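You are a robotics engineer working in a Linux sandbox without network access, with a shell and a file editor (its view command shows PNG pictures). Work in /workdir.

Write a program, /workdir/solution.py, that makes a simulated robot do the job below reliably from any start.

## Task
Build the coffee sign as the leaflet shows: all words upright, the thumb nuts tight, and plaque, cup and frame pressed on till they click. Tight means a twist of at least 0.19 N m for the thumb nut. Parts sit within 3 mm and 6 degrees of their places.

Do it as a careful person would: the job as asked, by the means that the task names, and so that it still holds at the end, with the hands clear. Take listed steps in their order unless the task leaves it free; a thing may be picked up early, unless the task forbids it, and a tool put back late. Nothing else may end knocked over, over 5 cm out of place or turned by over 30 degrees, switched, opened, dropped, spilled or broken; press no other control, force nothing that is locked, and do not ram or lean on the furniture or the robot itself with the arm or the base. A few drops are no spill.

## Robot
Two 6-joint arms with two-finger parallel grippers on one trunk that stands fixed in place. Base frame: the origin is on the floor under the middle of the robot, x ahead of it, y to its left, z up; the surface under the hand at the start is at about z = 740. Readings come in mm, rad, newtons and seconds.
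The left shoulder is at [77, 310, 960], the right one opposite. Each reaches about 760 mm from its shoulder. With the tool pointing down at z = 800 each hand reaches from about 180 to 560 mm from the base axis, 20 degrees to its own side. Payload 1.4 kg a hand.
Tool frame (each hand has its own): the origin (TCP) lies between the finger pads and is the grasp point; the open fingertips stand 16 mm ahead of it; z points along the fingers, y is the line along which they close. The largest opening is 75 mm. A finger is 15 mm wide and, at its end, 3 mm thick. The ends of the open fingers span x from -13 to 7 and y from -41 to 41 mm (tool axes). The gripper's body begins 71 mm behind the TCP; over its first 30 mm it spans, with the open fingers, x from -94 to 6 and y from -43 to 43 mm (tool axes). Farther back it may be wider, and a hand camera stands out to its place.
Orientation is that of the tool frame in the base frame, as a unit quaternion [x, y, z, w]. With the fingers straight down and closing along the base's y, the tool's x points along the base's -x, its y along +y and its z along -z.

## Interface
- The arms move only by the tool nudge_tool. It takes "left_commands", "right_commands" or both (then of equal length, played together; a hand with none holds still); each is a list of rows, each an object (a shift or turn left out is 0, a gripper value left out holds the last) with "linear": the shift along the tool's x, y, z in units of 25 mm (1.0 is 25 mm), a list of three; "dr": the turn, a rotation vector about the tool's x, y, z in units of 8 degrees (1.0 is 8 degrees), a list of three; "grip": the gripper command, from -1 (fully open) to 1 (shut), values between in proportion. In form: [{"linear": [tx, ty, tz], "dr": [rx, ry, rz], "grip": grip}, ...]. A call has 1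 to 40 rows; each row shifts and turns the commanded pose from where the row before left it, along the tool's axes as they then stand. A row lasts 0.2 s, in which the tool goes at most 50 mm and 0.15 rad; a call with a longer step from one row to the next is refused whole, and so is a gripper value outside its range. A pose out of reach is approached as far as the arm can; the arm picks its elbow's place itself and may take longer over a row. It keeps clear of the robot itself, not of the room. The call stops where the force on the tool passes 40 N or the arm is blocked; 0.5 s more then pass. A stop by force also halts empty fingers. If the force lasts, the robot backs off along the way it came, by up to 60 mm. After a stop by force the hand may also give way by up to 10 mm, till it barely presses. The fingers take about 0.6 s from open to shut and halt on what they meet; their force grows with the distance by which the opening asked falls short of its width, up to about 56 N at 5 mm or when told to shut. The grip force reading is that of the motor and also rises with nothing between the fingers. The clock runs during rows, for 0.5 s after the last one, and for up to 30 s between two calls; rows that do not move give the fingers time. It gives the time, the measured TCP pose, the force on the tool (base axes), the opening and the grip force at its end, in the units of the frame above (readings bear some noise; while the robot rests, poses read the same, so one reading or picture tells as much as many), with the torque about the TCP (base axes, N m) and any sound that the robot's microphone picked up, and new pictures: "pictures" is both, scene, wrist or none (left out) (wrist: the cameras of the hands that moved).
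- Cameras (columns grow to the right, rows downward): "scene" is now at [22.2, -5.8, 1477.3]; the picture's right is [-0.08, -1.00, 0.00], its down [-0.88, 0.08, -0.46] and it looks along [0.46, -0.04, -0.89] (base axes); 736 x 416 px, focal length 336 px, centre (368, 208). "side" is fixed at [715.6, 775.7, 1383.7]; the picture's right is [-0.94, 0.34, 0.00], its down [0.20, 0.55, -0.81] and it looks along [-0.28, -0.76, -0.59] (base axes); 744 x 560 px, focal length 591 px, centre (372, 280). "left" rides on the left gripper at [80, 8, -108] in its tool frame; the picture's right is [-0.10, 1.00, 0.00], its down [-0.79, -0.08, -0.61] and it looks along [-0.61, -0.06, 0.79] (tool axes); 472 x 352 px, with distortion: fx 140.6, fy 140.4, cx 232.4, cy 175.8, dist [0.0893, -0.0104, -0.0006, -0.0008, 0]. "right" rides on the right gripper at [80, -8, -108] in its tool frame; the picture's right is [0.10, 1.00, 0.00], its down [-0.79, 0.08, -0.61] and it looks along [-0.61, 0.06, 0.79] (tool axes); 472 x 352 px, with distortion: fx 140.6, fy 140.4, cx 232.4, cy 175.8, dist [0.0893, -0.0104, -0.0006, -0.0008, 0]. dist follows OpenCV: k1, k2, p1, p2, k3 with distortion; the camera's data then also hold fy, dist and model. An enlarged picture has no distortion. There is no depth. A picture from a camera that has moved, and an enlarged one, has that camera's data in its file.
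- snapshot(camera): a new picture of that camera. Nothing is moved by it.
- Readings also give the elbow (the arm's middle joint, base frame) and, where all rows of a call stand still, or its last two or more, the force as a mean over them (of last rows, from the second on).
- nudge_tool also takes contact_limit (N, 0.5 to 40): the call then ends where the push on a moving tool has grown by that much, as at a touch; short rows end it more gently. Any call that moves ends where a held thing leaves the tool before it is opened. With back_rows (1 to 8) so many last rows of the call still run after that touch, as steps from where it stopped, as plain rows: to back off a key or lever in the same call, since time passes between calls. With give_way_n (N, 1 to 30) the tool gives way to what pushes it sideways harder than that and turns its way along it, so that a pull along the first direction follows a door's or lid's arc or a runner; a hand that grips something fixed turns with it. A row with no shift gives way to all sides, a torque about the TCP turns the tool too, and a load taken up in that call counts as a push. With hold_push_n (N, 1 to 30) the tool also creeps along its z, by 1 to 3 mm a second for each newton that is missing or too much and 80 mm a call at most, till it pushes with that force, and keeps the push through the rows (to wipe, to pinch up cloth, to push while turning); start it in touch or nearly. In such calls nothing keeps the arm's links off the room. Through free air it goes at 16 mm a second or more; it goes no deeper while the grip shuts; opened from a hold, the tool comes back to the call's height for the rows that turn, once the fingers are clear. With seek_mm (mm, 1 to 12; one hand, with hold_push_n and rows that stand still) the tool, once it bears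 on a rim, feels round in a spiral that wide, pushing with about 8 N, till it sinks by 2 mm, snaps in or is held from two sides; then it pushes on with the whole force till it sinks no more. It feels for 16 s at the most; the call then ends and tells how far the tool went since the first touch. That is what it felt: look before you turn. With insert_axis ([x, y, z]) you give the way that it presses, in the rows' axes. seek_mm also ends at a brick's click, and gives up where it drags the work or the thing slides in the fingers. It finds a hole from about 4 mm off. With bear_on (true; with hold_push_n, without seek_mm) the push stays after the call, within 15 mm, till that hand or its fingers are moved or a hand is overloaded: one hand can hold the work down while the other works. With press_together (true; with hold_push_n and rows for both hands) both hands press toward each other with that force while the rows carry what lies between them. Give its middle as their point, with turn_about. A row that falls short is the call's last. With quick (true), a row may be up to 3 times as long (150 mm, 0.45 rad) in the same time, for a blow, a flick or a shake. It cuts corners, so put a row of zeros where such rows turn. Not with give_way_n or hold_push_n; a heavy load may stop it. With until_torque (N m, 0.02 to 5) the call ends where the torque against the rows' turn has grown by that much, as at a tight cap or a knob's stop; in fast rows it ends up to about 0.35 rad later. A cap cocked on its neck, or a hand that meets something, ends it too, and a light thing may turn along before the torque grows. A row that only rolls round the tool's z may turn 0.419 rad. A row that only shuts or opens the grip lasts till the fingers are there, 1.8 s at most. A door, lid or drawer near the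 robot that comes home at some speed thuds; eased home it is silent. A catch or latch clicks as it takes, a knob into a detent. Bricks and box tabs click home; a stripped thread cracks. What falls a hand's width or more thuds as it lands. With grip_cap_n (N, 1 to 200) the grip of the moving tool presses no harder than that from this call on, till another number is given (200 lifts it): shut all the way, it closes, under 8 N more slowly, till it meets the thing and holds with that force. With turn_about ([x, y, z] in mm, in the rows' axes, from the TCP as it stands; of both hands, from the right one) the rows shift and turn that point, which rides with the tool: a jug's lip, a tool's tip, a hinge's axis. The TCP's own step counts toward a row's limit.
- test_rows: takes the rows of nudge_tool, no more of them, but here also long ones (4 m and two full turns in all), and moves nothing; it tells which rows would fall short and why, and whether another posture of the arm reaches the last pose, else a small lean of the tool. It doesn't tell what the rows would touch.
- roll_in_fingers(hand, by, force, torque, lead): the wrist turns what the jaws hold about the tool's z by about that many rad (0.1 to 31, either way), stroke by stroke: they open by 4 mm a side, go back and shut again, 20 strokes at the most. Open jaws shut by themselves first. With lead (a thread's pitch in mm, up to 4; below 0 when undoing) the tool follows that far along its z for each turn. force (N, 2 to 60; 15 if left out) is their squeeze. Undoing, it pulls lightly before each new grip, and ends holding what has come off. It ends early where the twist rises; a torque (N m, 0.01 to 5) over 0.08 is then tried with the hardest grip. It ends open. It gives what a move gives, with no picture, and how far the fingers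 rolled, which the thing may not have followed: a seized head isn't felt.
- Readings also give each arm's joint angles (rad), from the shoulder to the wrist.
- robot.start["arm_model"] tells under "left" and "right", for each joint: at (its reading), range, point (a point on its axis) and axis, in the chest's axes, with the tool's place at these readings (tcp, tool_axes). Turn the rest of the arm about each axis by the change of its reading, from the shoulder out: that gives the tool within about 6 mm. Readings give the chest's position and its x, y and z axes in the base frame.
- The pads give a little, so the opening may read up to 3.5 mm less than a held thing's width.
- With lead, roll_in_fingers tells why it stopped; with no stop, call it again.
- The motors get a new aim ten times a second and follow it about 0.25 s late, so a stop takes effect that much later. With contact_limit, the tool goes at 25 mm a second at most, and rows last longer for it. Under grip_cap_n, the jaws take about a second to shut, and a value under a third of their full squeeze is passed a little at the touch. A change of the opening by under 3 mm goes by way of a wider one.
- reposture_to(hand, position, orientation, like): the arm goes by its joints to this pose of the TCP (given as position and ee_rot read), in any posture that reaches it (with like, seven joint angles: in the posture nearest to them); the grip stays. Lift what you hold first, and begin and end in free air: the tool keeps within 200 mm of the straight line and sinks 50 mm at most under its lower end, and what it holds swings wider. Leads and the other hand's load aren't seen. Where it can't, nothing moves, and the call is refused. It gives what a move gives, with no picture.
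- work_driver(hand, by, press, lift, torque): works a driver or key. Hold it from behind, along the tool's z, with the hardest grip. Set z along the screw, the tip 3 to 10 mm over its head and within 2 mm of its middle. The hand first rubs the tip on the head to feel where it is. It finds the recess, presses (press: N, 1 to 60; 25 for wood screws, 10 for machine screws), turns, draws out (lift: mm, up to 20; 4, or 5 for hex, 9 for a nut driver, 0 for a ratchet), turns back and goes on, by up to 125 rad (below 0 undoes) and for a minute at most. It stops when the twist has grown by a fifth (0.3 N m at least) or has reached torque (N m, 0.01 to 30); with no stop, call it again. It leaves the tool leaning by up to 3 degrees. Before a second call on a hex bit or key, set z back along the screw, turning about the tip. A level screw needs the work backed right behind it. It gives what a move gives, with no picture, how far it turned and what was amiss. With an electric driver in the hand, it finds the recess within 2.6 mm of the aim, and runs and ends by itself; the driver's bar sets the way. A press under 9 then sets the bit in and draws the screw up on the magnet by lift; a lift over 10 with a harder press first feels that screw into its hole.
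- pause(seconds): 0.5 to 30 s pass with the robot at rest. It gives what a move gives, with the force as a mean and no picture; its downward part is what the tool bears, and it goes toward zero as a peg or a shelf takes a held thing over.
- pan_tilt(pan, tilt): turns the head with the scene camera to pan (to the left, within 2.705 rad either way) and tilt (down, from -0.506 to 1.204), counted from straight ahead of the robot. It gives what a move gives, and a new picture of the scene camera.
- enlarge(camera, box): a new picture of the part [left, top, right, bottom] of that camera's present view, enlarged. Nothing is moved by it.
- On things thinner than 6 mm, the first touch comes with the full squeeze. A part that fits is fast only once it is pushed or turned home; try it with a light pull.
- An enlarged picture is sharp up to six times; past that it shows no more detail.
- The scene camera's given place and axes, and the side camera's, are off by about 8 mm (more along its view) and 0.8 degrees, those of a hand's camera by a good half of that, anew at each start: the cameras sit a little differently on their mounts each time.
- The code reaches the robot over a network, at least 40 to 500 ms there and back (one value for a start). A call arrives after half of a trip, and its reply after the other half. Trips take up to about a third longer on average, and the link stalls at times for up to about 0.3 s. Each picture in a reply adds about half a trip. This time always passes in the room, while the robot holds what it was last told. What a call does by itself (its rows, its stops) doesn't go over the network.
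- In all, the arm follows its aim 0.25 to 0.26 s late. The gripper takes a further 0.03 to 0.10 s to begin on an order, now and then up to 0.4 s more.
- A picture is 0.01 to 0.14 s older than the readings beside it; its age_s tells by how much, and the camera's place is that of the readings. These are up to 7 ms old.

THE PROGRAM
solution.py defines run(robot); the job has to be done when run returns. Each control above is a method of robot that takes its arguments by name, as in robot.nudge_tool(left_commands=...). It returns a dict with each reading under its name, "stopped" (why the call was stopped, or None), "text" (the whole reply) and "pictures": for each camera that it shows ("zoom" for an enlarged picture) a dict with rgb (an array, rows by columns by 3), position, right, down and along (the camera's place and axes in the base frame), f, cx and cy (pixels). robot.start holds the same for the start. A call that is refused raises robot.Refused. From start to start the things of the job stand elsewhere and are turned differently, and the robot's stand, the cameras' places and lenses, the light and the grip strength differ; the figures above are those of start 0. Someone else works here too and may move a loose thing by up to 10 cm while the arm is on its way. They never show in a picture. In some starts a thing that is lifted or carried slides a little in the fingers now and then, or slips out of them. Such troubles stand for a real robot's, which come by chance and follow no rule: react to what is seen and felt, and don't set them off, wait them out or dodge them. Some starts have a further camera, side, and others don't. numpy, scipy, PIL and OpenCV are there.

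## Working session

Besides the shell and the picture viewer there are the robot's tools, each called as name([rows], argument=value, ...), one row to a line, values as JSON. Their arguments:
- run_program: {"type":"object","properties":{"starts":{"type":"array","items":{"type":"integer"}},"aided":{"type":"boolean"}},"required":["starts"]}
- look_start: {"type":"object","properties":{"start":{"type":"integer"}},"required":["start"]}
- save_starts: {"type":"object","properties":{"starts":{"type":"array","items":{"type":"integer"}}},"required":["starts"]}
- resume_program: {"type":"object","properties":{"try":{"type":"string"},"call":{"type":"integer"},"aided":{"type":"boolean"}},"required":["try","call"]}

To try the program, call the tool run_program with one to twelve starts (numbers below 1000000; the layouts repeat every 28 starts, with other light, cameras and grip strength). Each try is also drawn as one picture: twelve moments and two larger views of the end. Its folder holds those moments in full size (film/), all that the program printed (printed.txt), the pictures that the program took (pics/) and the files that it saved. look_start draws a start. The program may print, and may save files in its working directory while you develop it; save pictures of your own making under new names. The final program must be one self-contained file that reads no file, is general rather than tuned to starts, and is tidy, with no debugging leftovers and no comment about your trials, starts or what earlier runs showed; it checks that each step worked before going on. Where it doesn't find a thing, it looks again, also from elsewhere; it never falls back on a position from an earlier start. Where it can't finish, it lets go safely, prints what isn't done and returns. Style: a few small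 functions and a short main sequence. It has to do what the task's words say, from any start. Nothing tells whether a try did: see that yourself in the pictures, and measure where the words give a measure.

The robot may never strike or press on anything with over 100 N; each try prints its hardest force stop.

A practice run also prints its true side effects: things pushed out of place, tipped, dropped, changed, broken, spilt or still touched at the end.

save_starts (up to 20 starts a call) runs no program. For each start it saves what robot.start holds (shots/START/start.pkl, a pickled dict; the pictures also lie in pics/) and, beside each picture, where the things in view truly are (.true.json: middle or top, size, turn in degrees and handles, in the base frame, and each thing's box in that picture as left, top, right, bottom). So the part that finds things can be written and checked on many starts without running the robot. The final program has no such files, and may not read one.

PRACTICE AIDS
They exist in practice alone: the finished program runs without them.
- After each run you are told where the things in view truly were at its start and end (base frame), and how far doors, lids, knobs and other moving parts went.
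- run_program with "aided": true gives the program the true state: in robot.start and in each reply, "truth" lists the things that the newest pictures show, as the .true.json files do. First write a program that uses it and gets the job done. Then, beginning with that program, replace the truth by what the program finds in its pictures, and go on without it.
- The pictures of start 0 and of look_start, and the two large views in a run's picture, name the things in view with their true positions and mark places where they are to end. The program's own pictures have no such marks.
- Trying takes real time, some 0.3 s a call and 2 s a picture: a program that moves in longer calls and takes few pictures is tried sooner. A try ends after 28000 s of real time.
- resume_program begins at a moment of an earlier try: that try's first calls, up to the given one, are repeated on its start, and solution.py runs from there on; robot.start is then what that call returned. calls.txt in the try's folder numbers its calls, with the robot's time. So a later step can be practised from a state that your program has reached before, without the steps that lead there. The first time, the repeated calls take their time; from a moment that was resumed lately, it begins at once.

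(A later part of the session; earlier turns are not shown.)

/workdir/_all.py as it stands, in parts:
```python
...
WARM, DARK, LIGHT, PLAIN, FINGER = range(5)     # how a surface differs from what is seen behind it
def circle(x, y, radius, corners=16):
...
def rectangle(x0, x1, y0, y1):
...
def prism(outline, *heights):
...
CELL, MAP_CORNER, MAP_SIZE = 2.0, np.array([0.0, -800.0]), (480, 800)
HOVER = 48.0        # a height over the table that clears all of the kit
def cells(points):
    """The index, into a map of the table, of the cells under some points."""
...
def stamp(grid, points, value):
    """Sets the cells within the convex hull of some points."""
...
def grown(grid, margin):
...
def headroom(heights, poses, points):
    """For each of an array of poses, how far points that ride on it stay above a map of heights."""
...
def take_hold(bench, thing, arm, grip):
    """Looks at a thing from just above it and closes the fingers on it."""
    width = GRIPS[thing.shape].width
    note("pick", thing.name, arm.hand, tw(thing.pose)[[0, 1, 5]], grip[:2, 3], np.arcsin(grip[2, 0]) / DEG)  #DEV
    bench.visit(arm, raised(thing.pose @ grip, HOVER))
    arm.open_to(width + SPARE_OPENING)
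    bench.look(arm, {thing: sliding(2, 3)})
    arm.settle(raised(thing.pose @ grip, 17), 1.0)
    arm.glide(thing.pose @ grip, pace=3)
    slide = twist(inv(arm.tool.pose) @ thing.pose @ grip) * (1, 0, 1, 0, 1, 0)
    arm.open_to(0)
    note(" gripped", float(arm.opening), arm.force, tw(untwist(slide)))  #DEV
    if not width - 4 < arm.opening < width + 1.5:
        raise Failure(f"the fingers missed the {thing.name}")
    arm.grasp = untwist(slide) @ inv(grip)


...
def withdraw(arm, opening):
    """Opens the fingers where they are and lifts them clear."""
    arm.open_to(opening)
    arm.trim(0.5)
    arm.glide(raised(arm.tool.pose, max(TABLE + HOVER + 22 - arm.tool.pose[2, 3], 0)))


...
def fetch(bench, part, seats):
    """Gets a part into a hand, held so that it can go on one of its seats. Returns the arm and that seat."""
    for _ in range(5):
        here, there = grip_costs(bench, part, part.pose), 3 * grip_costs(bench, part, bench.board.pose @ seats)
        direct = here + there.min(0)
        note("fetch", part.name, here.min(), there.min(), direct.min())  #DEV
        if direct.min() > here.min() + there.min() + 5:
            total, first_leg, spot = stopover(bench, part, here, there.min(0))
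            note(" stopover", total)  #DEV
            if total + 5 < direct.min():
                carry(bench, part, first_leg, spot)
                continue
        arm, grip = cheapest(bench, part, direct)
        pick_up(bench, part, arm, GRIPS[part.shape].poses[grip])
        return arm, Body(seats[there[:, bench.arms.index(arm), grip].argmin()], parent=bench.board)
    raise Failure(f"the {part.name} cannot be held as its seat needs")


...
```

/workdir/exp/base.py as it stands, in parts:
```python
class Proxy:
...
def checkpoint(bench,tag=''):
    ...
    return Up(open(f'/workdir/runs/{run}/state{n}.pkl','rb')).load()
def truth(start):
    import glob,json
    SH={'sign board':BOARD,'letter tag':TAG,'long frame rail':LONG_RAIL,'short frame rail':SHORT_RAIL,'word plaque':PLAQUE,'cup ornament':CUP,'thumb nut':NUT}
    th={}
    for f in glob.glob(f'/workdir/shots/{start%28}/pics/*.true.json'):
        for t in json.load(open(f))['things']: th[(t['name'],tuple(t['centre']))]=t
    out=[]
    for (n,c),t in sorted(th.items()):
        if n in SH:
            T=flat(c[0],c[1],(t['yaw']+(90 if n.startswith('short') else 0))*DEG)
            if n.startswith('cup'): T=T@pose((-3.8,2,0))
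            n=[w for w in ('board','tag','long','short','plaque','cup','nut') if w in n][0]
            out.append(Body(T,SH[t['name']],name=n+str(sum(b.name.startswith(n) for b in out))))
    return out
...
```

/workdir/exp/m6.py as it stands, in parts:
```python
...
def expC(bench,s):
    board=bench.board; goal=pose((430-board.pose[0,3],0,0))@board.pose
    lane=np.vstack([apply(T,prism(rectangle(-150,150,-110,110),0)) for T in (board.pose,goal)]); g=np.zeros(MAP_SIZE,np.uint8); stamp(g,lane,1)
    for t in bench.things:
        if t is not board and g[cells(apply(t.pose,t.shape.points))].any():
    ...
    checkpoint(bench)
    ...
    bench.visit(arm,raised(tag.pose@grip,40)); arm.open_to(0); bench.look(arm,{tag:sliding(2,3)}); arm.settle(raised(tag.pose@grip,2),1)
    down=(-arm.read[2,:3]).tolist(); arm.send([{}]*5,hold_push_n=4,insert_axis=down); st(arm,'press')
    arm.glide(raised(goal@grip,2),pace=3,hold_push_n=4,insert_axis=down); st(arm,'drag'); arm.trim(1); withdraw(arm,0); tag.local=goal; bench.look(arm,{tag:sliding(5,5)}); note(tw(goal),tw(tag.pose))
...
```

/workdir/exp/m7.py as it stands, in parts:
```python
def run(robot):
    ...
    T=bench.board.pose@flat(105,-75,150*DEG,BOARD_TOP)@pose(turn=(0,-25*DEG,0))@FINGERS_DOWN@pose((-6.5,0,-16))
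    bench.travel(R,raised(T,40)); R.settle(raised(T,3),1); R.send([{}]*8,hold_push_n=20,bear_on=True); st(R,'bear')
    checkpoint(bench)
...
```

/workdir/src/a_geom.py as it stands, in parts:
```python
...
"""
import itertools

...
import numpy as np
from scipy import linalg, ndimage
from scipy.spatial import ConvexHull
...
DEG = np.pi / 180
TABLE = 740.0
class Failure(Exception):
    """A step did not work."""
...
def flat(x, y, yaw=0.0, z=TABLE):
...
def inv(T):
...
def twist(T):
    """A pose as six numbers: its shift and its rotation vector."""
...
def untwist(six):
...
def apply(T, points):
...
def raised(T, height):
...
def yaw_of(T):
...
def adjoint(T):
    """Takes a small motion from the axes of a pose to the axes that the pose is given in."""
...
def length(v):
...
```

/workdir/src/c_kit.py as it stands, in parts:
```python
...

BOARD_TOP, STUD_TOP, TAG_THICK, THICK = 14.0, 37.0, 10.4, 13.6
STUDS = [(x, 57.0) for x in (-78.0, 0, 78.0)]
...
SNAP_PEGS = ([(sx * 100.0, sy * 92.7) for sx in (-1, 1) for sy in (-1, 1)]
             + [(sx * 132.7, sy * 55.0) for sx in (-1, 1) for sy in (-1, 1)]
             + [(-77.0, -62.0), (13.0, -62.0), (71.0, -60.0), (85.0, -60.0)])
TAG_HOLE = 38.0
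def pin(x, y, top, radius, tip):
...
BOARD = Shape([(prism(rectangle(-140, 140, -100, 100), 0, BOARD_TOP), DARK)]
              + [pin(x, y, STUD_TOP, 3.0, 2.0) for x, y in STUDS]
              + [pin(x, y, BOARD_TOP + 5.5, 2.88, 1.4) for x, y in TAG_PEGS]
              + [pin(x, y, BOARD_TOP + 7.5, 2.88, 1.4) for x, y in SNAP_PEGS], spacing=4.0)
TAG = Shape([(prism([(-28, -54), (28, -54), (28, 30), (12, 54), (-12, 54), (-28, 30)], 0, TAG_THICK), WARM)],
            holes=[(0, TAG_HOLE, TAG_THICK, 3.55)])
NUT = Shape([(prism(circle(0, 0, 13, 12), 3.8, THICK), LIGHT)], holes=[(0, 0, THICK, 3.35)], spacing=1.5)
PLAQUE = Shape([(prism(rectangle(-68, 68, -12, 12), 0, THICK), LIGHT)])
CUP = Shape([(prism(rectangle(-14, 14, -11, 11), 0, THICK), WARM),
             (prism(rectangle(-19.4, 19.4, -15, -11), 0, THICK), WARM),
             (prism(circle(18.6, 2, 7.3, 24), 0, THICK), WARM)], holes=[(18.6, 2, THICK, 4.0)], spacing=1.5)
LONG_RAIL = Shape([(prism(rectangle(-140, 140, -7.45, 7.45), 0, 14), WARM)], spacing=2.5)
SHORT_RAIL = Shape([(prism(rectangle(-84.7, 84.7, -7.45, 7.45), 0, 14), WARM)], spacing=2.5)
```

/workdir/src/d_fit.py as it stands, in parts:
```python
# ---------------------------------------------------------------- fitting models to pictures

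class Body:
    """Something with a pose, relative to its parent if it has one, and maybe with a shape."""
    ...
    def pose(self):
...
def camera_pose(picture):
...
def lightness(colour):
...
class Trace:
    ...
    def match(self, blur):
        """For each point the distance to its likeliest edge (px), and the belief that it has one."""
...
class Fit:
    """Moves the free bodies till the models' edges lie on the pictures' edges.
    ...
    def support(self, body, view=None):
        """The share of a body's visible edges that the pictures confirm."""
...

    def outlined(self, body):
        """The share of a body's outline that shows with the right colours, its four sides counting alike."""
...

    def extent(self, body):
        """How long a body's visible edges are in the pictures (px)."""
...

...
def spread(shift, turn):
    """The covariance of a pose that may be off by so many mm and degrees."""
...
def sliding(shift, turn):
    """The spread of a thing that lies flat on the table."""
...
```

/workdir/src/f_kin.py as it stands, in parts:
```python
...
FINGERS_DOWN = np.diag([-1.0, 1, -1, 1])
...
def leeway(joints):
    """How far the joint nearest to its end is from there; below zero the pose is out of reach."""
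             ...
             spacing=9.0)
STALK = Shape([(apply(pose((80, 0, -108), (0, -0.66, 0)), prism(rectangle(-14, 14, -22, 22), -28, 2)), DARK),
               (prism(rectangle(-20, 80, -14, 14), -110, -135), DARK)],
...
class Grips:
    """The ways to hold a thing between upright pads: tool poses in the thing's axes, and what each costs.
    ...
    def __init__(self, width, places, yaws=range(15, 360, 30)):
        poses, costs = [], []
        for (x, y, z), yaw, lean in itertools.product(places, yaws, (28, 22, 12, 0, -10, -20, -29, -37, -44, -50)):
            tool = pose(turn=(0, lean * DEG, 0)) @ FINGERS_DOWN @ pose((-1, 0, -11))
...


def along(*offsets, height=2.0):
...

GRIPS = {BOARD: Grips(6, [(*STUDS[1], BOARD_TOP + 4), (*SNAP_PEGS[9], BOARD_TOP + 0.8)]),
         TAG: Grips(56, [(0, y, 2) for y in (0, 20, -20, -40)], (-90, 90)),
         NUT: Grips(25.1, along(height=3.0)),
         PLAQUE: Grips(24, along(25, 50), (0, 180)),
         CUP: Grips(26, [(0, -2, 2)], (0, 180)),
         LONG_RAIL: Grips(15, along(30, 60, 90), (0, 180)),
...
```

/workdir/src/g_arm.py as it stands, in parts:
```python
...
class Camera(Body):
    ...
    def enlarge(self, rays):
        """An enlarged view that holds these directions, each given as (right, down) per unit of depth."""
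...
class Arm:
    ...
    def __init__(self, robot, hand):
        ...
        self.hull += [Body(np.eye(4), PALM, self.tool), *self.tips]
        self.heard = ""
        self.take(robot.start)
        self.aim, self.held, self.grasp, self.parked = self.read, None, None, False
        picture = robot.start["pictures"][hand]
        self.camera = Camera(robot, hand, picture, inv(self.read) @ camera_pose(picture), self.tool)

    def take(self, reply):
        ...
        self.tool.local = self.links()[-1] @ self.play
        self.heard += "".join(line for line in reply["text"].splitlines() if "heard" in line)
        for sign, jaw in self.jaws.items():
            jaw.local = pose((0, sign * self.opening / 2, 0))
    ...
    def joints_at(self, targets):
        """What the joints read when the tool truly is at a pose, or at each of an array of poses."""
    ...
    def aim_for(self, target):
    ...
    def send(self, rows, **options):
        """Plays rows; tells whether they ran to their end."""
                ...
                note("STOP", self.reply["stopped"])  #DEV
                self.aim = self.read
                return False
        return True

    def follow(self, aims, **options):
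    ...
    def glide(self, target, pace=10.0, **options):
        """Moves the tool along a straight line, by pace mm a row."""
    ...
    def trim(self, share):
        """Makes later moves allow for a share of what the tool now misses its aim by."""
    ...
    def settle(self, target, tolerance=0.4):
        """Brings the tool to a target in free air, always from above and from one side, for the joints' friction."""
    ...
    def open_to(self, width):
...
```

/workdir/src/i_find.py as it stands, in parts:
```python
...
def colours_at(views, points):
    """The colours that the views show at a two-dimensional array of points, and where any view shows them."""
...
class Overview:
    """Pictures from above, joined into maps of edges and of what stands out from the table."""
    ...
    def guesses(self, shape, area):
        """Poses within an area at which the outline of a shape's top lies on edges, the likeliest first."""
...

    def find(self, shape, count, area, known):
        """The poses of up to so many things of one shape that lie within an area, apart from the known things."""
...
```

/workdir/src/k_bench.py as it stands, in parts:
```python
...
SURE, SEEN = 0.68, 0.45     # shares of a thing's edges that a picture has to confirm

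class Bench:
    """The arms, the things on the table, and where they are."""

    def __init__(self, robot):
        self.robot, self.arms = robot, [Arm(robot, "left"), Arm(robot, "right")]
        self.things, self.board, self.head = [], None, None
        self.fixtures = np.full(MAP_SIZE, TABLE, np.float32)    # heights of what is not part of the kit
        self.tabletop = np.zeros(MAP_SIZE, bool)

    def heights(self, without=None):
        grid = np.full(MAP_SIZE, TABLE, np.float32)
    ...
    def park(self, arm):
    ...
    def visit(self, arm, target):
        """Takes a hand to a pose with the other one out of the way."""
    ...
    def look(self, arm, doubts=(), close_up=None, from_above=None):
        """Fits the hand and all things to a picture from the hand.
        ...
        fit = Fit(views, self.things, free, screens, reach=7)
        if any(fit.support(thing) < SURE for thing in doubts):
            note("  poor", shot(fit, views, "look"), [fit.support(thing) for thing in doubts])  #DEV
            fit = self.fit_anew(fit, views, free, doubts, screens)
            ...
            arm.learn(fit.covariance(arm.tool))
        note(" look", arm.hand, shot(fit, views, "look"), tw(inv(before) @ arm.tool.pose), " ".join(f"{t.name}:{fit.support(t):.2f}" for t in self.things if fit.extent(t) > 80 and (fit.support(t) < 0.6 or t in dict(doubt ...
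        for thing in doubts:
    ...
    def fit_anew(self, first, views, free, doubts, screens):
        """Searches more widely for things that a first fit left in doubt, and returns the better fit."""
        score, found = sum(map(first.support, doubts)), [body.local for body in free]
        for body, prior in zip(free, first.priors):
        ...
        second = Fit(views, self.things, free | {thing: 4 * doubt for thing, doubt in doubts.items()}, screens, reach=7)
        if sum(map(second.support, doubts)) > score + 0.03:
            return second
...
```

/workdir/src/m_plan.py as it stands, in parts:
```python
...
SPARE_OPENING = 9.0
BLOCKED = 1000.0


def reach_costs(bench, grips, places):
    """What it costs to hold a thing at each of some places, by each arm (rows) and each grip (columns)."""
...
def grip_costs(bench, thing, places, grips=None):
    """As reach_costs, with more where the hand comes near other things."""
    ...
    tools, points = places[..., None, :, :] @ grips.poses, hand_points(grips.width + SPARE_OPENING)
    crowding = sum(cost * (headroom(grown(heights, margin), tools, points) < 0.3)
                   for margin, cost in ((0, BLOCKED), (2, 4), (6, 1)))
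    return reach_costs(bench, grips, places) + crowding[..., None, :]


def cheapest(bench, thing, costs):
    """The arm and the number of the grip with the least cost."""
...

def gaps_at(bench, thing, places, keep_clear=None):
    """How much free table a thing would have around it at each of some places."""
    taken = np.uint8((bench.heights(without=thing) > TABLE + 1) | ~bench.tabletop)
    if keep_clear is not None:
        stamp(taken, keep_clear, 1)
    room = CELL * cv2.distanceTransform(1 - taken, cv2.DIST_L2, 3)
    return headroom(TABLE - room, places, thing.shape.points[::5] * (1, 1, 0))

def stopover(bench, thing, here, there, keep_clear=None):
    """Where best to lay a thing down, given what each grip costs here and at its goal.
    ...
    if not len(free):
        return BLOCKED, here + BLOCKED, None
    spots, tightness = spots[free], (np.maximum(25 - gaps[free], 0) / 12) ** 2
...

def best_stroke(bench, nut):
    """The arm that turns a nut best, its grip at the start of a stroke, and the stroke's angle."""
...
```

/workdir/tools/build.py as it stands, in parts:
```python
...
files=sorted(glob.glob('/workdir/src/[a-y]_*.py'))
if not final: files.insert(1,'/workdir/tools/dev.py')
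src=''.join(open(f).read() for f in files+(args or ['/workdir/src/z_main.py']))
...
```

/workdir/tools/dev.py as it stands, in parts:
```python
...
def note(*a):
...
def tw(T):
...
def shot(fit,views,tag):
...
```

```bash
cd /workdir && python3 - <<'EOF'
p='src/a_geom.py'; s=open(p).read()
s=s.replace("from scipy import linalg, ndimage","from scipy import linalg, ndimage, optimize")
open(p,'w').write(s)

p='src/c_kit.py'; s=open(p).read()
s=s.rstrip('\n')+'''


def seats(x, y, yaws=(0,), z=BOARD_TOP):
    return np.array([flat(x, y, yaw * DEG, z) for yaw in yaws])


# The parts in the leaflet's order: name, shape, and the poses on the board that are right for it.
WORDS = dict(zip(("CO", "FF", "EE"), STUDS))
PARTS = [*((f"{word} tag", TAG, seats(x, y - TAG_HOLE)) for word, (x, y) in WORDS.items()),
         *((f"{word} nut", NUT, seats(x, y, range(0, 360, 30), THREAD_TOP)) for word, (x, y) in WORDS.items()),
         ("cup", CUP, seats(78, -60)),
         ("plaque", PLAQUE, seats(-32, -62)),
         ("upper rail", LONG_RAIL, seats(0, 92.7, (0, 180))),
         ("lower rail", LONG_RAIL, seats(0, -92.7, (0, 180))),
         ("left rail", SHORT_RAIL, seats(-132.7, 0, (90, -90))),
         ("right rail", SHORT_RAIL, seats(132.7, 0, (90, -90)))]
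PLAQUE_INK = [(23, 0.5), (-28, 3), (-8, -1), (3, -4.5), (-49, -5)]      # printed spots whose opposites are blank


'''
s=s.replace("BOARD_TOP, STUD_TOP, TAG_THICK, THICK = 14.0, 37.0, 10.4, 13.6","BOARD_TOP, PEG_TOP, THREAD_TOP, STUD_TOP = 14.0, 21.5, 31.0, 37.0\nTAG_THICK, THICK = 10.4, 13.6")
s=s.replace("pin(x, y, BOARD_TOP + 7.5, 2.88","pin(x, y, PEG_TOP, 2.88")
open(p,'w').write(s)

p='src/d_fit.py'; s=open(p).read()
a=s.index("    def outlined(self"); b=s.index("    def extent(self")
s=s[:a]+'''    def quality(self, body):
        """Half the support, half how much of the body's outline has the right colours, its sides counting alike."""
        shares = np.zeros((2, 4))
        for t in self.traces:
            if t.body is body:
                x, y, _ = (body.shape.upper + body.shape.lower)[t.seen].T
                sides, spans = (np.arctan2(y, x) * 2 / np.pi).round().astype(int) % 4, t.span * (t.shade != PLAIN)
                shares += np.bincount(sides, spans * (t.match(1.2)[1] > 0.75), 4), np.bincount(sides, spans, 4)
        return (self.support(body) + np.average(shares[0] / (shares[1] + 1), weights=np.clip(shares[1], 1, 20))) / 2

'''+s[b:]
open(p,'w').write(s)

p='src/f_kin.py'; s=open(p).read()
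s=s.replace("prism(rectangle(-14, 14, -22, 22), -28, 2)","prism(rectangle(-23, 23, -30, 30), -36, 8)")
s=s.replace(", -37, -44, -50))",", -37, -44))")
s=s.replace("BOARD: Grips(6, [(*STUDS[1], BOARD_TOP + 4), (*SNAP_PEGS[9], BOARD_TOP + 0.8)]),\n         TAG","TAG")
s=s.replace("along(height=3.0)","along(height=4.5)")
s=s.rstrip('\n')+'''
HANDLES = [Grips(6, [(*STUDS[1], BOARD_TOP + 3)]), Grips(6, [(*SNAP_PEGS[9], BOARD_TOP + 1)])]
PRESSES = {shape: Grips(0, along(height=THICK)) for shape in GRIPS}
PRESSES[TAG] = Grips(0, prism([(0, 0), (-18, -44), (18, -44), (-18, 26), (18, 26)], TAG_THICK))


'''
open(p,'w').write(s)

p='src/i_find.py'; s=open(p).read()
a=s.index("    def find(self"); 
s=s[:a]+'''    def verify(self, shape, guess, known, riders=()):
        """Fits a shape, with the things that ride on it, near a guess. Returns how well it fits, and its body."""
        body = Body(guess, shape)
        bodies = [body, *(Body(rider.local, rider.shape, body) for rider in riders)]
        doubt = spread((6, 6, 10), (1, 1, 8)) if shape is BOARD else sliding(6, 8)
        fit = Fit(self.views, bodies, {body: doubt}, known, reach=10)
        body.local = flat(*body.local[:2, 3], yaw_of(body.local))
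        return np.mean([fit.quality(each) for each in bodies]), body

    def find(self, shape, count, area, known, riders=()):
        """The poses of up to so many things of one shape that lie within an area, apart from the known things."""
        found, tried, chosen = [], [], []
        for guess in self.guesses(shape, area & ~footprints(known, 8)):
            if len(tried) < (2 if shape is BOARD else 3 * count + 5) and not footprints(tried, 4)[cells(guess[:, 3])]:
                tried.append(Body(guess, shape))
                found += [self.verify(shape, guess @ flat(0, 0, quarters * np.pi / 2, 0), known, riders)
                          for quarters in {BOARD: (0, 2), TAG: (0, 2), CUP: range(4)}.get(shape, (0,))]
        for quality, body in sorted(found, key=lambda pair: -pair[0]):
            if quality > SEEN and not footprints(known + chosen)[cells(apply(body.pose, 0.6 * shape.points))].any():
                chosen.append(body)
                body.q = quality  #DEV
        note("  find", SHAPE_NAMES()[shape], count, [(round(b.q, 2), *tw(b.pose)[[0, 1, 5]].round()) for b in chosen[:count + 1]])  #DEV
        return [body.pose for body in chosen[:count]]

    def clutter(self, things):
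        """Heights for what else stands on the table, taken to be the taller the wider it is."""
        busy = np.uint8((self.contrast > 0.1) & ~footprints(things, 18))
        solid = (1 - grown(1 - grown(busy, 36), 36)) * ~footprints(things, 14)
        depth = CELL * cv2.distanceTransform(solid, cv2.DIST_L2, 3)
        depth *= grown(np.uint8(depth > 30), 50)
        return TABLE + np.clip(np.minimum(3 * (depth - 3), 16 + 1.5 * depth), 0, 200)


def footprints(things, margin=0):
    grid = np.zeros(MAP_SIZE, np.uint8)
    for thing in things:
        stamp(grid, apply(thing.pose, thing.shape.corners), 1)
    return grown(grid, margin) > 0


def reassign(things, costs):
    """Deals the poses of like things out anew; costs has a row for each thing and a column for each pose."""
    poses = [things[k].local for k in optimize.linear_sum_assignment(np.reshape(costs, [len(things)] * 2))[1]]
    for thing, local in zip(things, poses):
        thing.local = local


def read_tags(views, tags):
    """Tells the tags apart: FF has letters lighter than its ground, and EE is the reddest."""
    face, looks = np.dstack([*np.mgrid[-25:25, -45:25], np.full((50, 70), TAG_THICK)]), []
    for tag in tags:
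        colours = colours_at(views, apply(tag.pose, face))[0]
        light, (red, green, _) = lightness(colours), np.median(colours, (0, 1)) + 1
        looks.append({"CO tag": 0, "FF tag": 5 * (light.mean() - np.median(light)), "EE tag": red / green})
    note("  tags", [[round(float(v), 2) for v in look.values()] for look in looks])  #DEV
    reassign(tags, [[-look[tag.name] for look in looks] for tag in tags])


def read_plaque(views, plaque):
    """Turns the plaque's pose round if its words run the other way."""
    ways = [plaque.local, plaque.local @ flat(0, 0, np.pi, 0)]
    spots = prism(PLAQUE_INK, THICK)[:, None] + prism(circle(0, 0, 1, 8), 0)
    note("  ink", [lightness(colours_at(views, apply(way, spots))[0]).mean() for way in ways])  #DEV
    plaque.local = min(ways, key=lambda way: lightness(colours_at(views, apply(way, spots))[0]).mean())


'''
open(p,'w').write(s)

p='src/k_bench.py'; s=open(p).read()
s=s.replace('''class Bench:
    """The arms, the things on the table, and where they are."""
''','''class Part(Body):
    """A part of the sign: loose without a parent, else in a hand or on the board."""

    def __init__(self, name, shape, seats):
        super().__init__(np.eye(4), shape, name=name)
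        self.seats, self.done = seats, False


class Bench:
    """The arms, the kit and what is known of the table. things lists those of the kit whose places are known."""
''')
s=s.replace('''        self.things, self.board, self.head = [], None, None
''','''        self.board, self.parts, self.things = Body(np.eye(4), BOARD, name="board"), [Part(*p) for p in PARTS], []
        self.head = Camera(robot, "scene", robot.start["pictures"]["scene"], np.eye(4), Body(np.eye(4)))
''')
s=s.replace('''    def heights(self, without=None):''','''    def loose(self, shape=None):
        return [part for part in self.parts
                if part in self.things and part.parent is None and shape in (None, part.shape)]

    def heights(self, without=None):''')
s=s.replace("if any(fit.support(thing) < SURE for thing in doubts):","if any(fit.quality(thing) < SURE for thing in doubts):")
s=s.replace("[fit.support(thing) for thing in doubts])  #DEV","[round(fit.quality(thing), 2) for thing in doubts])  #DEV")
s=s.replace("sum(map(first.support, doubts))","sum(map(first.quality, doubts))").replace("sum(map(second.support, doubts))","sum(map(second.quality, doubts))")
open(p,'w').write(s)

p='src/m_plan.py'; s=open(p).read()
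s=s.replace('''    crowding = sum(cost * (headroom(grown(heights, margin), tools, points) < 0.3)
                   for margin, cost in ((0, BLOCKED), (2, 4), (6, 1)))
''','''    crowding = sum(cost * (headroom(grown(grid, margin), tools, points) < 0.3) for grid, margin, cost
                   in ((heights, 0, BLOCKED), (heights, 2, 4), (heights, 6, 1), (bench.fixtures, 30, 3)))
''')
s=s.replace('''def cheapest(bench, thing, costs):''','''def seat_costs(bench, part):
    """The same at each of a part's seats, where a good posture counts more."""
    return 3 * grip_costs(bench, part, bench.board.pose @ part.seats)


def cheapest(bench, thing, costs):''')
s=s.replace('''def best_stroke(''','''def way_out(bench, thing):
    """Poses along the best straight way over free table to a place where a thing can be grasped."""
    ways = np.array([[pose((*(distance * way), 0)) @ thing.pose for distance in range(0, 91, 15)]
                     for way in circle(0, 0, 1)])
    gaps = gaps_at(bench, thing, ways)
    costs = grip_costs(bench, thing, ways).min((2, 3)) + np.arange(7) + 3 * (gaps < 10)
    costs += 20 * np.cumsum((gaps < 2) & (np.arange(7) > 0), axis=1) + BLOCKED * (np.arange(7) < 2)
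    way, end = np.unravel_index(costs.argmin(), costs.shape)
    if costs[way, end] >= BLOCKED:
        raise Failure(f"no hand can get at the {thing.name}")
    return ways[way, :end + 1]


def best_stroke(''')
open(p,'w').write(s)
EOF
cat >> tools/dev.py <<'EOF'
def SHAPE_NAMES(): return {v:k for k,v in globals().items() if isinstance(v,Shape)}
EOF
cat > src/l_survey.py <<'EOF'
# ---------------------------------------------------------------- surveying

def viewpoints(bench):
    """Sets of pictures of the table: from the head, from the head turned aside, and from each hand."""
    for pan in (0, 0.3, -0.3):
        bench.head.parent.local = camera_pose(bench.robot.pan_tilt(pan=pan, tilt=1.03)["pictures"]["scene"])
        yield [bench.head.enlarge([(u, v), (u + 0.6, v + 0.34)]) for u in (-0.8, -0.27, 0.26) for v in (-0.3, 0)]
    for arm in bench.arms if bench.board in bench.things else ():
        bench.visit(arm, flat(260, 260 * arm.side, 0, TABLE + 220) @ FINGERS_DOWN)
        bench.look(arm)
        yield [arm.camera.enlarge([(u, v), (u + 1.1, v + 0.8)]) for u in (-1.05, -0.05) for v in (-0.85, -0.15)]


def recognise(bench, views):
    """Adds to the known things those that are missing and show in these pictures."""
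    overview, board = Overview(views), bench.board
    area = np.zeros(MAP_SIZE, np.uint8)
    stamp(area, rectangle(160, 840, -660, 660), 1)
    area = (area > 0) & (bench.fixtures < TABLE + 20)
    for shape in (BOARD, TAG, LONG_RAIL, PLAQUE, SHORT_RAIL, CUP, NUT):
        missing = [thing for thing in (board, *bench.parts) if thing.shape is shape and thing not in bench.things]
        riders = [part for part in bench.parts if part.parent in missing]
        places = overview.find(shape, len(missing), area, bench.things, riders) if missing else []
        for thing, place in zip(missing, places):
            thing.local = place
            bench.things += [thing, *riders]
        if board not in bench.things:
            return
        if shape in (BOARD, NUT) and views[0].camera is bench.head:
            doubts = {thing: sliding(3, 2) if bench.tabletop.any() else sliding(40, 4)
                      for thing in (board, *bench.loose())}
            fit = Fit(views, bench.things, {bench.head: spread(8, 0.8), **doubts}, reach=14 if shape is BOARD else 5)
            note("  head", tw(bench.head.local), shot(fit, views, "") if shape is NUT else "", " ".join(f"{t.name}:{fit.support(t):.2f}" for t in bench.things if t.parent or t is board))  #DEV
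            overview = Overview(views)
        if places and shape is TAG:
            read_tags(views, missing[:len(places)])
        if places and shape is PLAQUE:
            read_plaque(views, *missing)


def survey(bench):
    """Draws the arms aside and finds the board and all loose parts anew."""
    for arm in bench.arms:
        bench.park(arm)
    held = [arm.held for arm in bench.arms if arm.held]
    bench.things = []
    for views in viewpoints(bench):
        recognise(bench, views)
        if bench.things and not bench.tabletop.any():
            hull = np.zeros(MAP_SIZE, np.uint8)
            stamp(hull, np.vstack([apply(thing.pose, thing.shape.corners) for thing in bench.things]), 1)
            bench.tabletop, bench.fixtures = grown(hull, 10) > 0, Overview(views, 0).clutter(bench.things)
        if len(bench.things + held) > len(bench.parts):
            break
    bench.things += held


EOF
cat > src/p_act.py <<'EOF'
# ---------------------------------------------------------------- handling

def reach_for(bench, thing, arm, grip, opening):
    """Looks at a thing from just above it, and lowers the fingers to their place on it."""
    note("reach", thing.name, arm.hand, tw(thing.pose)[[0, 1, 5]], grip[:2, 3], np.arcsin(grip[2, 0]) / DEG)  #DEV
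    bench.visit(arm, raised(thing.pose @ grip, HOVER))
    arm.open_to(opening)
    bench.look(arm, {thing.parent or thing: sliding(2, 3)})
    arm.settle(raised(thing.pose @ grip, 17), 1.0)
    arm.glide(thing.pose @ grip, pace=3)


def grasp(thing, arm, width):
    arm.open_to(0)
    note(" gripped", float(arm.opening), arm.force)  #DEV
    if not width - 4 < arm.opening < width + 1.5:
        raise Failure(f"the fingers missed the {thing.name}")


def pick_up(bench, part, costs):
    """Lifts a part by the cheapest of its grips. Returns the arm that holds it."""
    grips = GRIPS[part.shape]
    arm, arm.grip = cheapest(bench, part, costs)
    grip = grips.poses[arm.grip]
    reach_for(bench, part, arm, grip, grips.width + SPARE_OPENING)
    arm.grasp = untwist(twist(inv(arm.tool.pose) @ part.pose @ grip) * (1, 0, 1, 0, 1, 0)) @ inv(grip)
    grasp(part, arm, grips.width)
    arm.held, part.parent, part.local = part, arm.tool, arm.grasp
    arm.glide(raised(arm.tool.pose, HOVER))
    return arm


def withdraw(arm, opening):
    """Opens the fingers where they are and lifts them clear."""
    arm.held = None
    arm.open_to(opening)
    arm.trim(0.5)
    arm.glide(raised(arm.tool.pose, max(TABLE + HOVER + 22 - arm.tool.pose[2, 3], 0)))


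def look_at_load(bench, arm, over_board=True):
    """Looks how the held part sits between the pads, along which it may have slid."""
    part, axes = arm.held, adjoint(inv(arm.grasp) @ pose((0, 0, 10)))
    part.local = arm.grasp
    doubts = {part: axes @ spread((1.2, 0.4, 0.8), (0.4, 2.5, 0.4)) @ axes.T}
    if over_board:
        corners = apply(part.pose, part.shape.corners)
        bench.look(arm, doubts | {bench.board: sliding(1.5, 1)}, corners if part.shape in (NUT, CUP) else None, corners)
    else:
        bench.look(arm, doubts)
    note("  in hand", tw(part.local @ inv(arm.grasp)))  #DEV
    if length(offsets(part, arm.tool.pose @ arm.grasp)).max() > 2.5:
        arm.grasp = part.local


def offsets(part, target):
    """How far each corner of a part is from where it would be at a target pose."""
    return apply(part.pose, part.shape.corners) - apply(target, part.shape.corners)


def push(arm, start, depth, force):
    """Lowers the tool from a pose step by step till it bears with a force, or with half of it after a click."""
    idle = arm.force[2]
    for step in np.linspace(0, depth, int(depth / 3.5) + 2)[1:]:
        if not arm.glide(raised(start, -step), pace=1.2) or arm.force[2] - idle > force / (1 + arm.clicked):
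            break
    note("  pushed", step, idle, arm.force, arm.clicked, tw(inv(start) @ arm.tool.pose))  #DEV
    if arm.force[2] - idle > 4:
        arm.glide(raised(start, arm.tool.pose[2, 3] - start[2, 3]), pace=3.0)


def lay_down(bench, arm, spot):
    part = arm.held
    note("put", part.name, tw(spot)[[0, 1, 5]])  #DEV
    bench.visit(arm, raised(spot @ inv(part.local), HOVER))
    with contextlib.suppress(Failure):
        look_at_load(bench, arm, over_board=False)
    start = raised(spot @ inv(arm.grasp), 7)
    arm.settle(start, 1.0)
    push(arm, start, 9, 8)
    part.parent, part.local = None, spot
    withdraw(arm, GRIPS[part.shape].width + SPARE_OPENING)


def carry(bench, part, costs, spot):
    """Takes a part to another place on the table."""
    arm = pick_up(bench, part, costs)
    lay_down(bench, arm, spot)
    bench.look(arm, {part: sliding(2, 3)})


def touch(bench, part, places):
    """Sets shut fingers on top of a part, so that they can follow it through some places."""
    presses = PRESSES[part.shape]
    arm, number = cheapest(bench, part, grip_costs(bench, part, places, presses).max(0))
    grip = raised(presses.poses[number], 2)
    reach_for(bench, part, arm, grip, 0)
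    return arm, grip


def drag_free(bench, part):
    """Slides a part that no hand can grasp to where one can."""
    way = way_out(bench, part)
    arm, grip = touch(bench, part, way)
    pressing = {"hold_push_n": 4, "insert_axis": (-arm.read[2, :3]).tolist()}
    arm.send([{}] * 8, **pressing)
    note(" drag", tw(way[-1])[:2], arm.force, tw(arm.tool.pose)[:3])  #DEV
    arm.glide(way[-1] @ grip, pace=3, **pressing)
    note(" dragged", arm.force, tw(arm.tool.pose)[:3])  #DEV
    arm.trim(1)
    withdraw(arm, 0)
    survey(bench)


def fetch(bench, part):
    """Gets a part into a hand, held so that it can go on one of its seats. Returns the arm and that seat."""
    twins = bench.loose(part.shape) if part.shape is not TAG else []
    heres, theres = [grip_costs(bench, t, t.pose) for t in twins], [seat_costs(bench, t).min(0) for t in twins]
    reassign(twins, [[min((here + there).min(), 30) for here in heres] for there in theres])
    for _ in range(6):
        if part not in bench.things:
            raise Failure(f"the {part.name} was not found")
        here, there = grip_costs(bench, part, part.pose), seat_costs(bench, part)
        direct = here + there.min(0)
        note("fetch", part.name, here.min(), there.min(), direct.min())  #DEV
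        if here.min() >= BLOCKED:
            drag_free(bench, part)
            continue
        if direct.min() > here.min() + there.min() + 5:
            total, first_leg, spot = stopover(bench, part, here, there.min(0))
            note(" stopover", total)  #DEV
            if total + 5 < direct.min():
                carry(bench, part, first_leg, spot)
                continue
        arm = pick_up(bench, part, direct)
        return arm, Body(part.seats[there[:, bench.arms.index(arm), arm.grip].argmin()], parent=bench.board)
    raise Failure(f"the {part.name} cannot be held as its seat needs")


def draw_board_in(bench):
    """Pulls a far board by one of its pins to where the hands can work on it upright."""
    board = bench.board
    if board.pose[0, 3] < WORK_DISTANCE + 35:
        return
    goal = pose((WORK_DISTANCE - board.pose[0, 3], 0, 0)) @ board.pose
    lane = np.zeros(MAP_SIZE, np.uint8)
    stamp(lane, np.vstack([apply(board.pose, BOARD.corners), apply(goal, 1.1 * BOARD.corners)]), 1)
    for part in bench.loose():
        if lane[cells(apply(part.pose, part.shape.points))].any():
            there = 3 * reach_costs(bench, GRIPS[part.shape], goal @ part.seats).min(0)
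            carry(bench, part, *stopover(bench, part, grip_costs(bench, part, part.pose), there, lane)[1:])
    handle = min(HANDLES, key=lambda grips: (board.pose @ grips.poses[0])[0, 3])
    arm, number = cheapest(bench, board, grip_costs(bench, board, board.pose, handle) + reach_costs(bench, handle, goal))
    reach_for(bench, board, arm, handle.poses[number], handle.width + SPARE_OPENING)
    grasp(board, arm, handle.width)
    arm.glide(goal @ handle.poses[number], pace=4)
    arm.glide(arm.tool.pose)
    withdraw(arm, 20)
    survey(bench)


EOF
cat > src/r_build.py <<'EOF'
# ---------------------------------------------------------------- building

TIGHT = 0.4     # N m as read, well over the twist asked for even with the joints' friction in the reading


def line_up(bench, arm, seat, height):
    """Brings the held part exactly over its seat. Returns the pose that the tool was sent to."""
    part = arm.held
    look_at_load(bench, arm)
    for _ in range(5):
        target = raised(seat.pose, height) @ inv(part.local)
        if leeway(arm.joints_at(target)) < 0.01:
            raise Failure(f"the {part.name} has turned in the fingers")
        arm.settle(target)
        aim = arm.aim
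        look_at_load(bench, arm)
        miss = offsets(part, raised(seat.pose, height))
        note(" miss", tw(inv(raised(seat.pose, height)) @ part.pose))  #DEV
        if length(miss[:, :2].mean(0)) < 0.55 and length(miss[:, :2]).max() < 1.0 and abs(miss[:, 2]).max() < 2.2:
            break


def insert(bench, arm, seat):
    """Lowers the held part over its pins; tells whether it went on."""
    part = arm.held
    entry = (STUD_TOP if part.shape in (TAG, NUT) else PEG_TOP) - seat.local[2, 3]
    line_up(bench, arm, seat, entry + 3)
    stages = {TAG: [(9, 7, entry - 3), (entry + 6, 7, 3.5)], NUT: [(18, 5, 3)]}.get(part.shape, [(34, 20, 5)])
    for depth, force, allowed in stages:
        push(arm, depth, force)
        look_at_load(bench, arm)
        note(" depth", tw(inv(seat.pose) @ part.pose), offsets(part, seat.pose)[:, 2].max())  #DEV
        if offsets(part, seat.pose)[:, 2].max() > allowed and not arm.clicked:
            arm.glide(raised(arm.tool.pose, entry + 8 - offsets(part, seat.pose)[:, 2].min()), pace=3)
            return False
    return True


def place(bench, part):
    """Sets a loose part on its pins and lets go of it."""
    arm, seat = fetch(bench, part)
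    bench.visit(arm, raised(seat.pose, HOVER + 2 - seat.local[2, 3]) @ inv(part.local))
    arm.clicked = False
    if not any(insert(bench, arm, seat) for _ in range(4)):
        raise Failure(f"the {part.name} does not go on its pins")
    part.parent, part.local = bench.board, seat.local
    part.done = part.shape is TAG or (part.shape is not NUT and arm.clicked)
    withdraw(arm, GRIPS[part.shape].width + SPARE_OPENING)
    if bench.look(arm, {bench.board: sliding(2, 2)}).support(part) < SEEN and not arm.clicked:
        part.parent, part.done = None, False
        raise Failure(f"the {part.name} did not stay on its seat")


def press_home(bench, part):
    """Presses on a part that sits on its pegs till it clicks."""
    arm, _ = touch(bench, part, part.pose[None])
    arm.clicked = False
    push(arm, 34, 30)
    withdraw(arm, 0)
    if not arm.clicked:
        raise Failure(f"the {part.name} did not click")


def turn_nut(arm, axis, grip, sweep):
    """Turns a gripped nut clockwise, slowly once it resists. Returns the angle reached and whether it is tight."""
    angle, torques = 0, []
    while angle < sweep - DEG:
        if 0 < len(torques) < 5 or sum(torques[-2:]) > 0.25:
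            angle += 3 * DEG
            arm.follow([arm.aim_for(axis @ flat(0, 0, -angle, 0) @ grip)])
            torques.append(arm.torque[2])
            if sum(torques[-2:]) > 2 * TIGHT or sum(torques[-5:]) > 4.1 * TIGHT:
                note("  tight", angle / DEG, np.array(torques))  #DEV
                return angle, True
        elif arm.follow(arc(arm, axis, grip, angle, sweep, 0.1), until_torque=0.15):
            angle = sweep
        else:
            angle, torques = sweep / 2 - yaw_of(flat(0, 0, sweep / 2) @ inv(axis) @ arm.tool.pose @ inv(grip)), [0]
    note("  turned", arm.torque, arm.force, np.array(torques))  #DEV
    return angle, False


def arc(arm, axis, grip, start, end, step):
    angles = np.linspace(start, end, int(abs(end - start) / step) + 2)[1:]
    return [arm.aim_for(axis @ flat(0, 0, -angle, 0) @ grip) for angle in angles]


def tighten(bench, nut):
    """Screws a nut down its stud, stroke by stroke, till it is tight."""
    arm, grip, sweep = best_stroke(bench, nut)
    note("tighten", nut.name, arm.hand, sweep / DEG, np.arcsin(grip[2, 0]) / DEG)  #DEV
    stud, yaw, width = nut.seats[0, :2, 3], yaw_of(nut.pose), GRIPS[NUT].width
    bench.visit(arm, raised(nut.pose @ grip, 25))
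    arm.open_to(width + 17)
    for _ in range(int(70 / sweep)):
        before = nut.local
        try:
            bench.look(arm, {nut: spread((0.2, 0.2, 1.5), (0.5, 0.5, 3)), bench.board: sliding(3, 3)})
            before = flat(*stud, yaw_of(before), np.clip(nut.local[2, 3], BOARD_TOP + TAG_THICK + 0.5, STUD_TOP))
        finally:
            nut.local = before
        note(" nut", nut.local[2, 3], tw(bench.board.pose)[[0, 1, 5]])  #DEV
        axis, height = flat(*nut.pose[:2, 3], yaw, nut.pose[2, 3]), nut.local[2, 3]
        arm.settle(axis @ grip, 0.8)
        grasp(nut, arm, width)
        angle, tight = turn_nut(arm, raised(axis, -2 if height > THREAD_TOP - 1.5 else 0), grip, sweep)
        if tight and height < BOARD_TOP + TAG_THICK + 2.5:
            return withdraw(arm, width + 17)
        arm.open_to(width + 17)
        arm.trim(1)
        arm.follow(arc(arm, raised(axis, 1), grip, angle, 0, 0.14))
        if tight:
            break
    raise Failure(f"the {nut.name} does not run down its stud")


def install(bench, part):
    if part.parent is None:
        place(bench, part)
    if not part.done:
        (tighten if part.shape is NUT else press_home)(bench, part)
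    part.done = True


def regroup(bench):
    """After a mishap: lifts the hands clear, finds everything again and lays down what a hand still holds."""
    for arm in bench.arms:
        if arm.held and abs(arm.opening - GRIPS[arm.held.shape].width) < 5:
            arm.trim(1)
            arm.glide(raised(arm.tool.pose, max(TABLE + HOVER + 22 - arm.tool.pose[2, 3], 0)), pace=5)
        elif not arm.parked:
            if arm.held:
                bench.things.remove(arm.held)
                arm.held.parent = None
            withdraw(arm, arm.opening + SPARE_OPENING)
    survey(bench)
    for arm in bench.arms:
        if arm.held:
            there = seat_costs(bench, arm.held).min(0)
            here = np.full(there.shape, BLOCKED)
            here[bench.arms.index(arm), arm.grip] = 0
            lay_down(bench, arm, stopover(bench, arm.held, here, there)[2])
            survey(bench)


def attempt(bench, step, *arguments, tries=5):
    """Does a step, regrouping after each mishap; tells whether it came off."""
    for retry in range(tries):
        try:
            if retry:
                regroup(bench)
            if bench.board not in bench.things:
                raise Failure("the board was not found")
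            step(bench, *arguments)
            mark(bench)  #DEV
            return True
        except (Failure, bench.robot.Refused) as mishap:
            note("MISHAP", mishap)  #DEV
            mark(bench)  #DEV
            print(f"Mishap: {mishap}.")
    return False


EOF
cat > src/z_main.py <<'EOF'
def build(bench):
    survey(bench)
    if all(attempt(bench, Bench.calibrate, arm) for arm in reversed(bench.arms)):
        attempt(bench, draw_board_in)
        for part in bench.parts:
            if not attempt(bench, install, part):
                break


def run(robot):
    robot = watched(robot)  #DEV
    bench = Bench(robot)
    for step in (build, regroup):
        try:
            step(bench)
        except (Failure, robot.Refused) as mishap:
            print(f"Mishap: {mishap}.")
    left = [part.name for part in bench.parts if not part.done]
    print(f"Not done: {', '.join(left)}." if left else "The sign is built.")
EOF
python3 - <<'EOF'
import re
p='/workdir/src/a_geom.py'; s=open(p).read(); s=s.replace("import itertools","import contextlib\nimport itertools"); open(p,'w').write(s)
p='/workdir/src/g_arm.py'; s=open(p).read()
s=s.replace('''        self.heard = ""\n''','''        self.clicked = False\n''')
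s=s.replace('''        self.heard += "".join(line for line in reply["text"].splitlines() if "heard" in line)
''','''        self.clicked |= any("heard" in line and "snap" in line for line in reply["text"].splitlines())
        [note("   ", line) for line in reply["text"].splitlines() if "heard" in line]  #DEV
''')
s=s.replace('''        self.aim, self.held, self.grasp, self.parked = self.read, None, None, False
''','''        self.aim, self.parked = self.read, False
        self.held, self.grip, self.grasp = None, None, None     # a part, the number of its grip, its pose in the hand
''')
s=s.replace('''                self.aim = self.read
                return False''','''                self.aim = self.read
                if self.held and self.opening < GRIPS[self.held.shape].width - 5:
                    raise Failure(f"the {self.held.name} slipped out of the fingers")
                return False''')
open(p,'w').write(s)
# push works from the present aim
p='/workdir/src/p_act.py'; s=open(p).read()
a=s.index("def push("); b=s.index("def lay_down(")
s=s[:a]+'''def push(arm, depth, force):
    """Lowers the tool step by step till it bears with a force, or with half of it after a click, and eases off."""
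    start, height, idle = arm.aim, arm.read[2, 3], arm.force[2]
    for above, below in itertools.pairwise(np.linspace(0, depth, int(depth / 3.5) + 2)):
        went = arm.follow([raised(start, -step) for step in np.linspace(above, below, 4)[1:]])
        if not went or (arm.force[2] - idle > force / (1 + arm.clicked) and arm.read[2, 3] > height - below + 1):
            break
    note("  pushed", below, idle, arm.force, arm.clicked, (arm.read - start)[:3, 3])  #DEV
    if went and arm.force[2] - idle > 4:
        arm.follow([raised(start, arm.read[2, 3] - height)] * 2)


'''+s[b:]
s=s.replace('''    start = raised(spot @ inv(arm.grasp), 7)
    arm.settle(start, 1.0)
    push(arm, start, 9, 8)
''','''    arm.settle(raised(spot @ inv(arm.grasp), 7), 1.0)
    push(arm, 9, 8)
''')
open(p,'w').write(s)
p='/workdir/src/r_build.py'; s=open(p).read()
s=s.replace("        aim = arm.aim\n","").replace(" Returns the pose that the tool was sent to.","")
open(p,'w').write(s)
p='/workdir/src/m_plan.py'; s=open(p).read()
s=s.replace("BLOCKED = 1000.0\n","BLOCKED = 1000.0\nWORK_DISTANCE = 445.0\n")
s=s.replace('''def gaps_at(bench, thing, places, keep_clear=None):''','''def gaps_at(bench, thing, places, keep_clear=0):''')
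s=s.replace('''~bench.tabletop)
    if keep_clear is not None:
        stamp(taken, keep_clear, 1)
''','''~bench.tabletop) | keep_clear
''')
s=s.replace("there, keep_clear=None):","there, keep_clear=0):")
s=s.replace('''        return BLOCKED, here + BLOCKED, None''','''        raise Failure(f"there is no room to lay the {thing.name} down")''')
open(p,'w').write(s)
# dev: proxy + checkpoints
b=open('/workdir/exp/base.py').read(); b=b[:b.index('def truth(')]
d=open('/workdir/tools/dev.py').read()
open('/workdir/tools/dev.py','w').write(d+b+'''def watched(robot):
    Proxy.real=robot; return Proxy()
def mark(bench):
    if Proxy.real: checkpoint(bench)
''')
EOF
cat tools/build.py; grep -h -m3 -o "heard.*" runs/01[0-3]*/log.txt | sort | uniq -c
```

```text
import glob,sys
# usage: build.py [--final] [main files]
args=[a for a in sys.argv[1:] if a!='--final']; final='--final' in sys.argv
files=sorted(glob.glob('/workdir/src/[a-y]_*.py'))
if not final: files.insert(1,'/workdir/tools/dev.py')
src=''.join(open(f).read() for f in files+(args or ['/workdir/src/z_main.py']))
if final: src=''.join(l for l in src.splitlines(True) if '#DEV' not in l)
compile(src,'solution.py','exec'); open('/workdir/solution.py','w').write(src); print(len(src.splitlines()),'lines')
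      3 heard: snap
```

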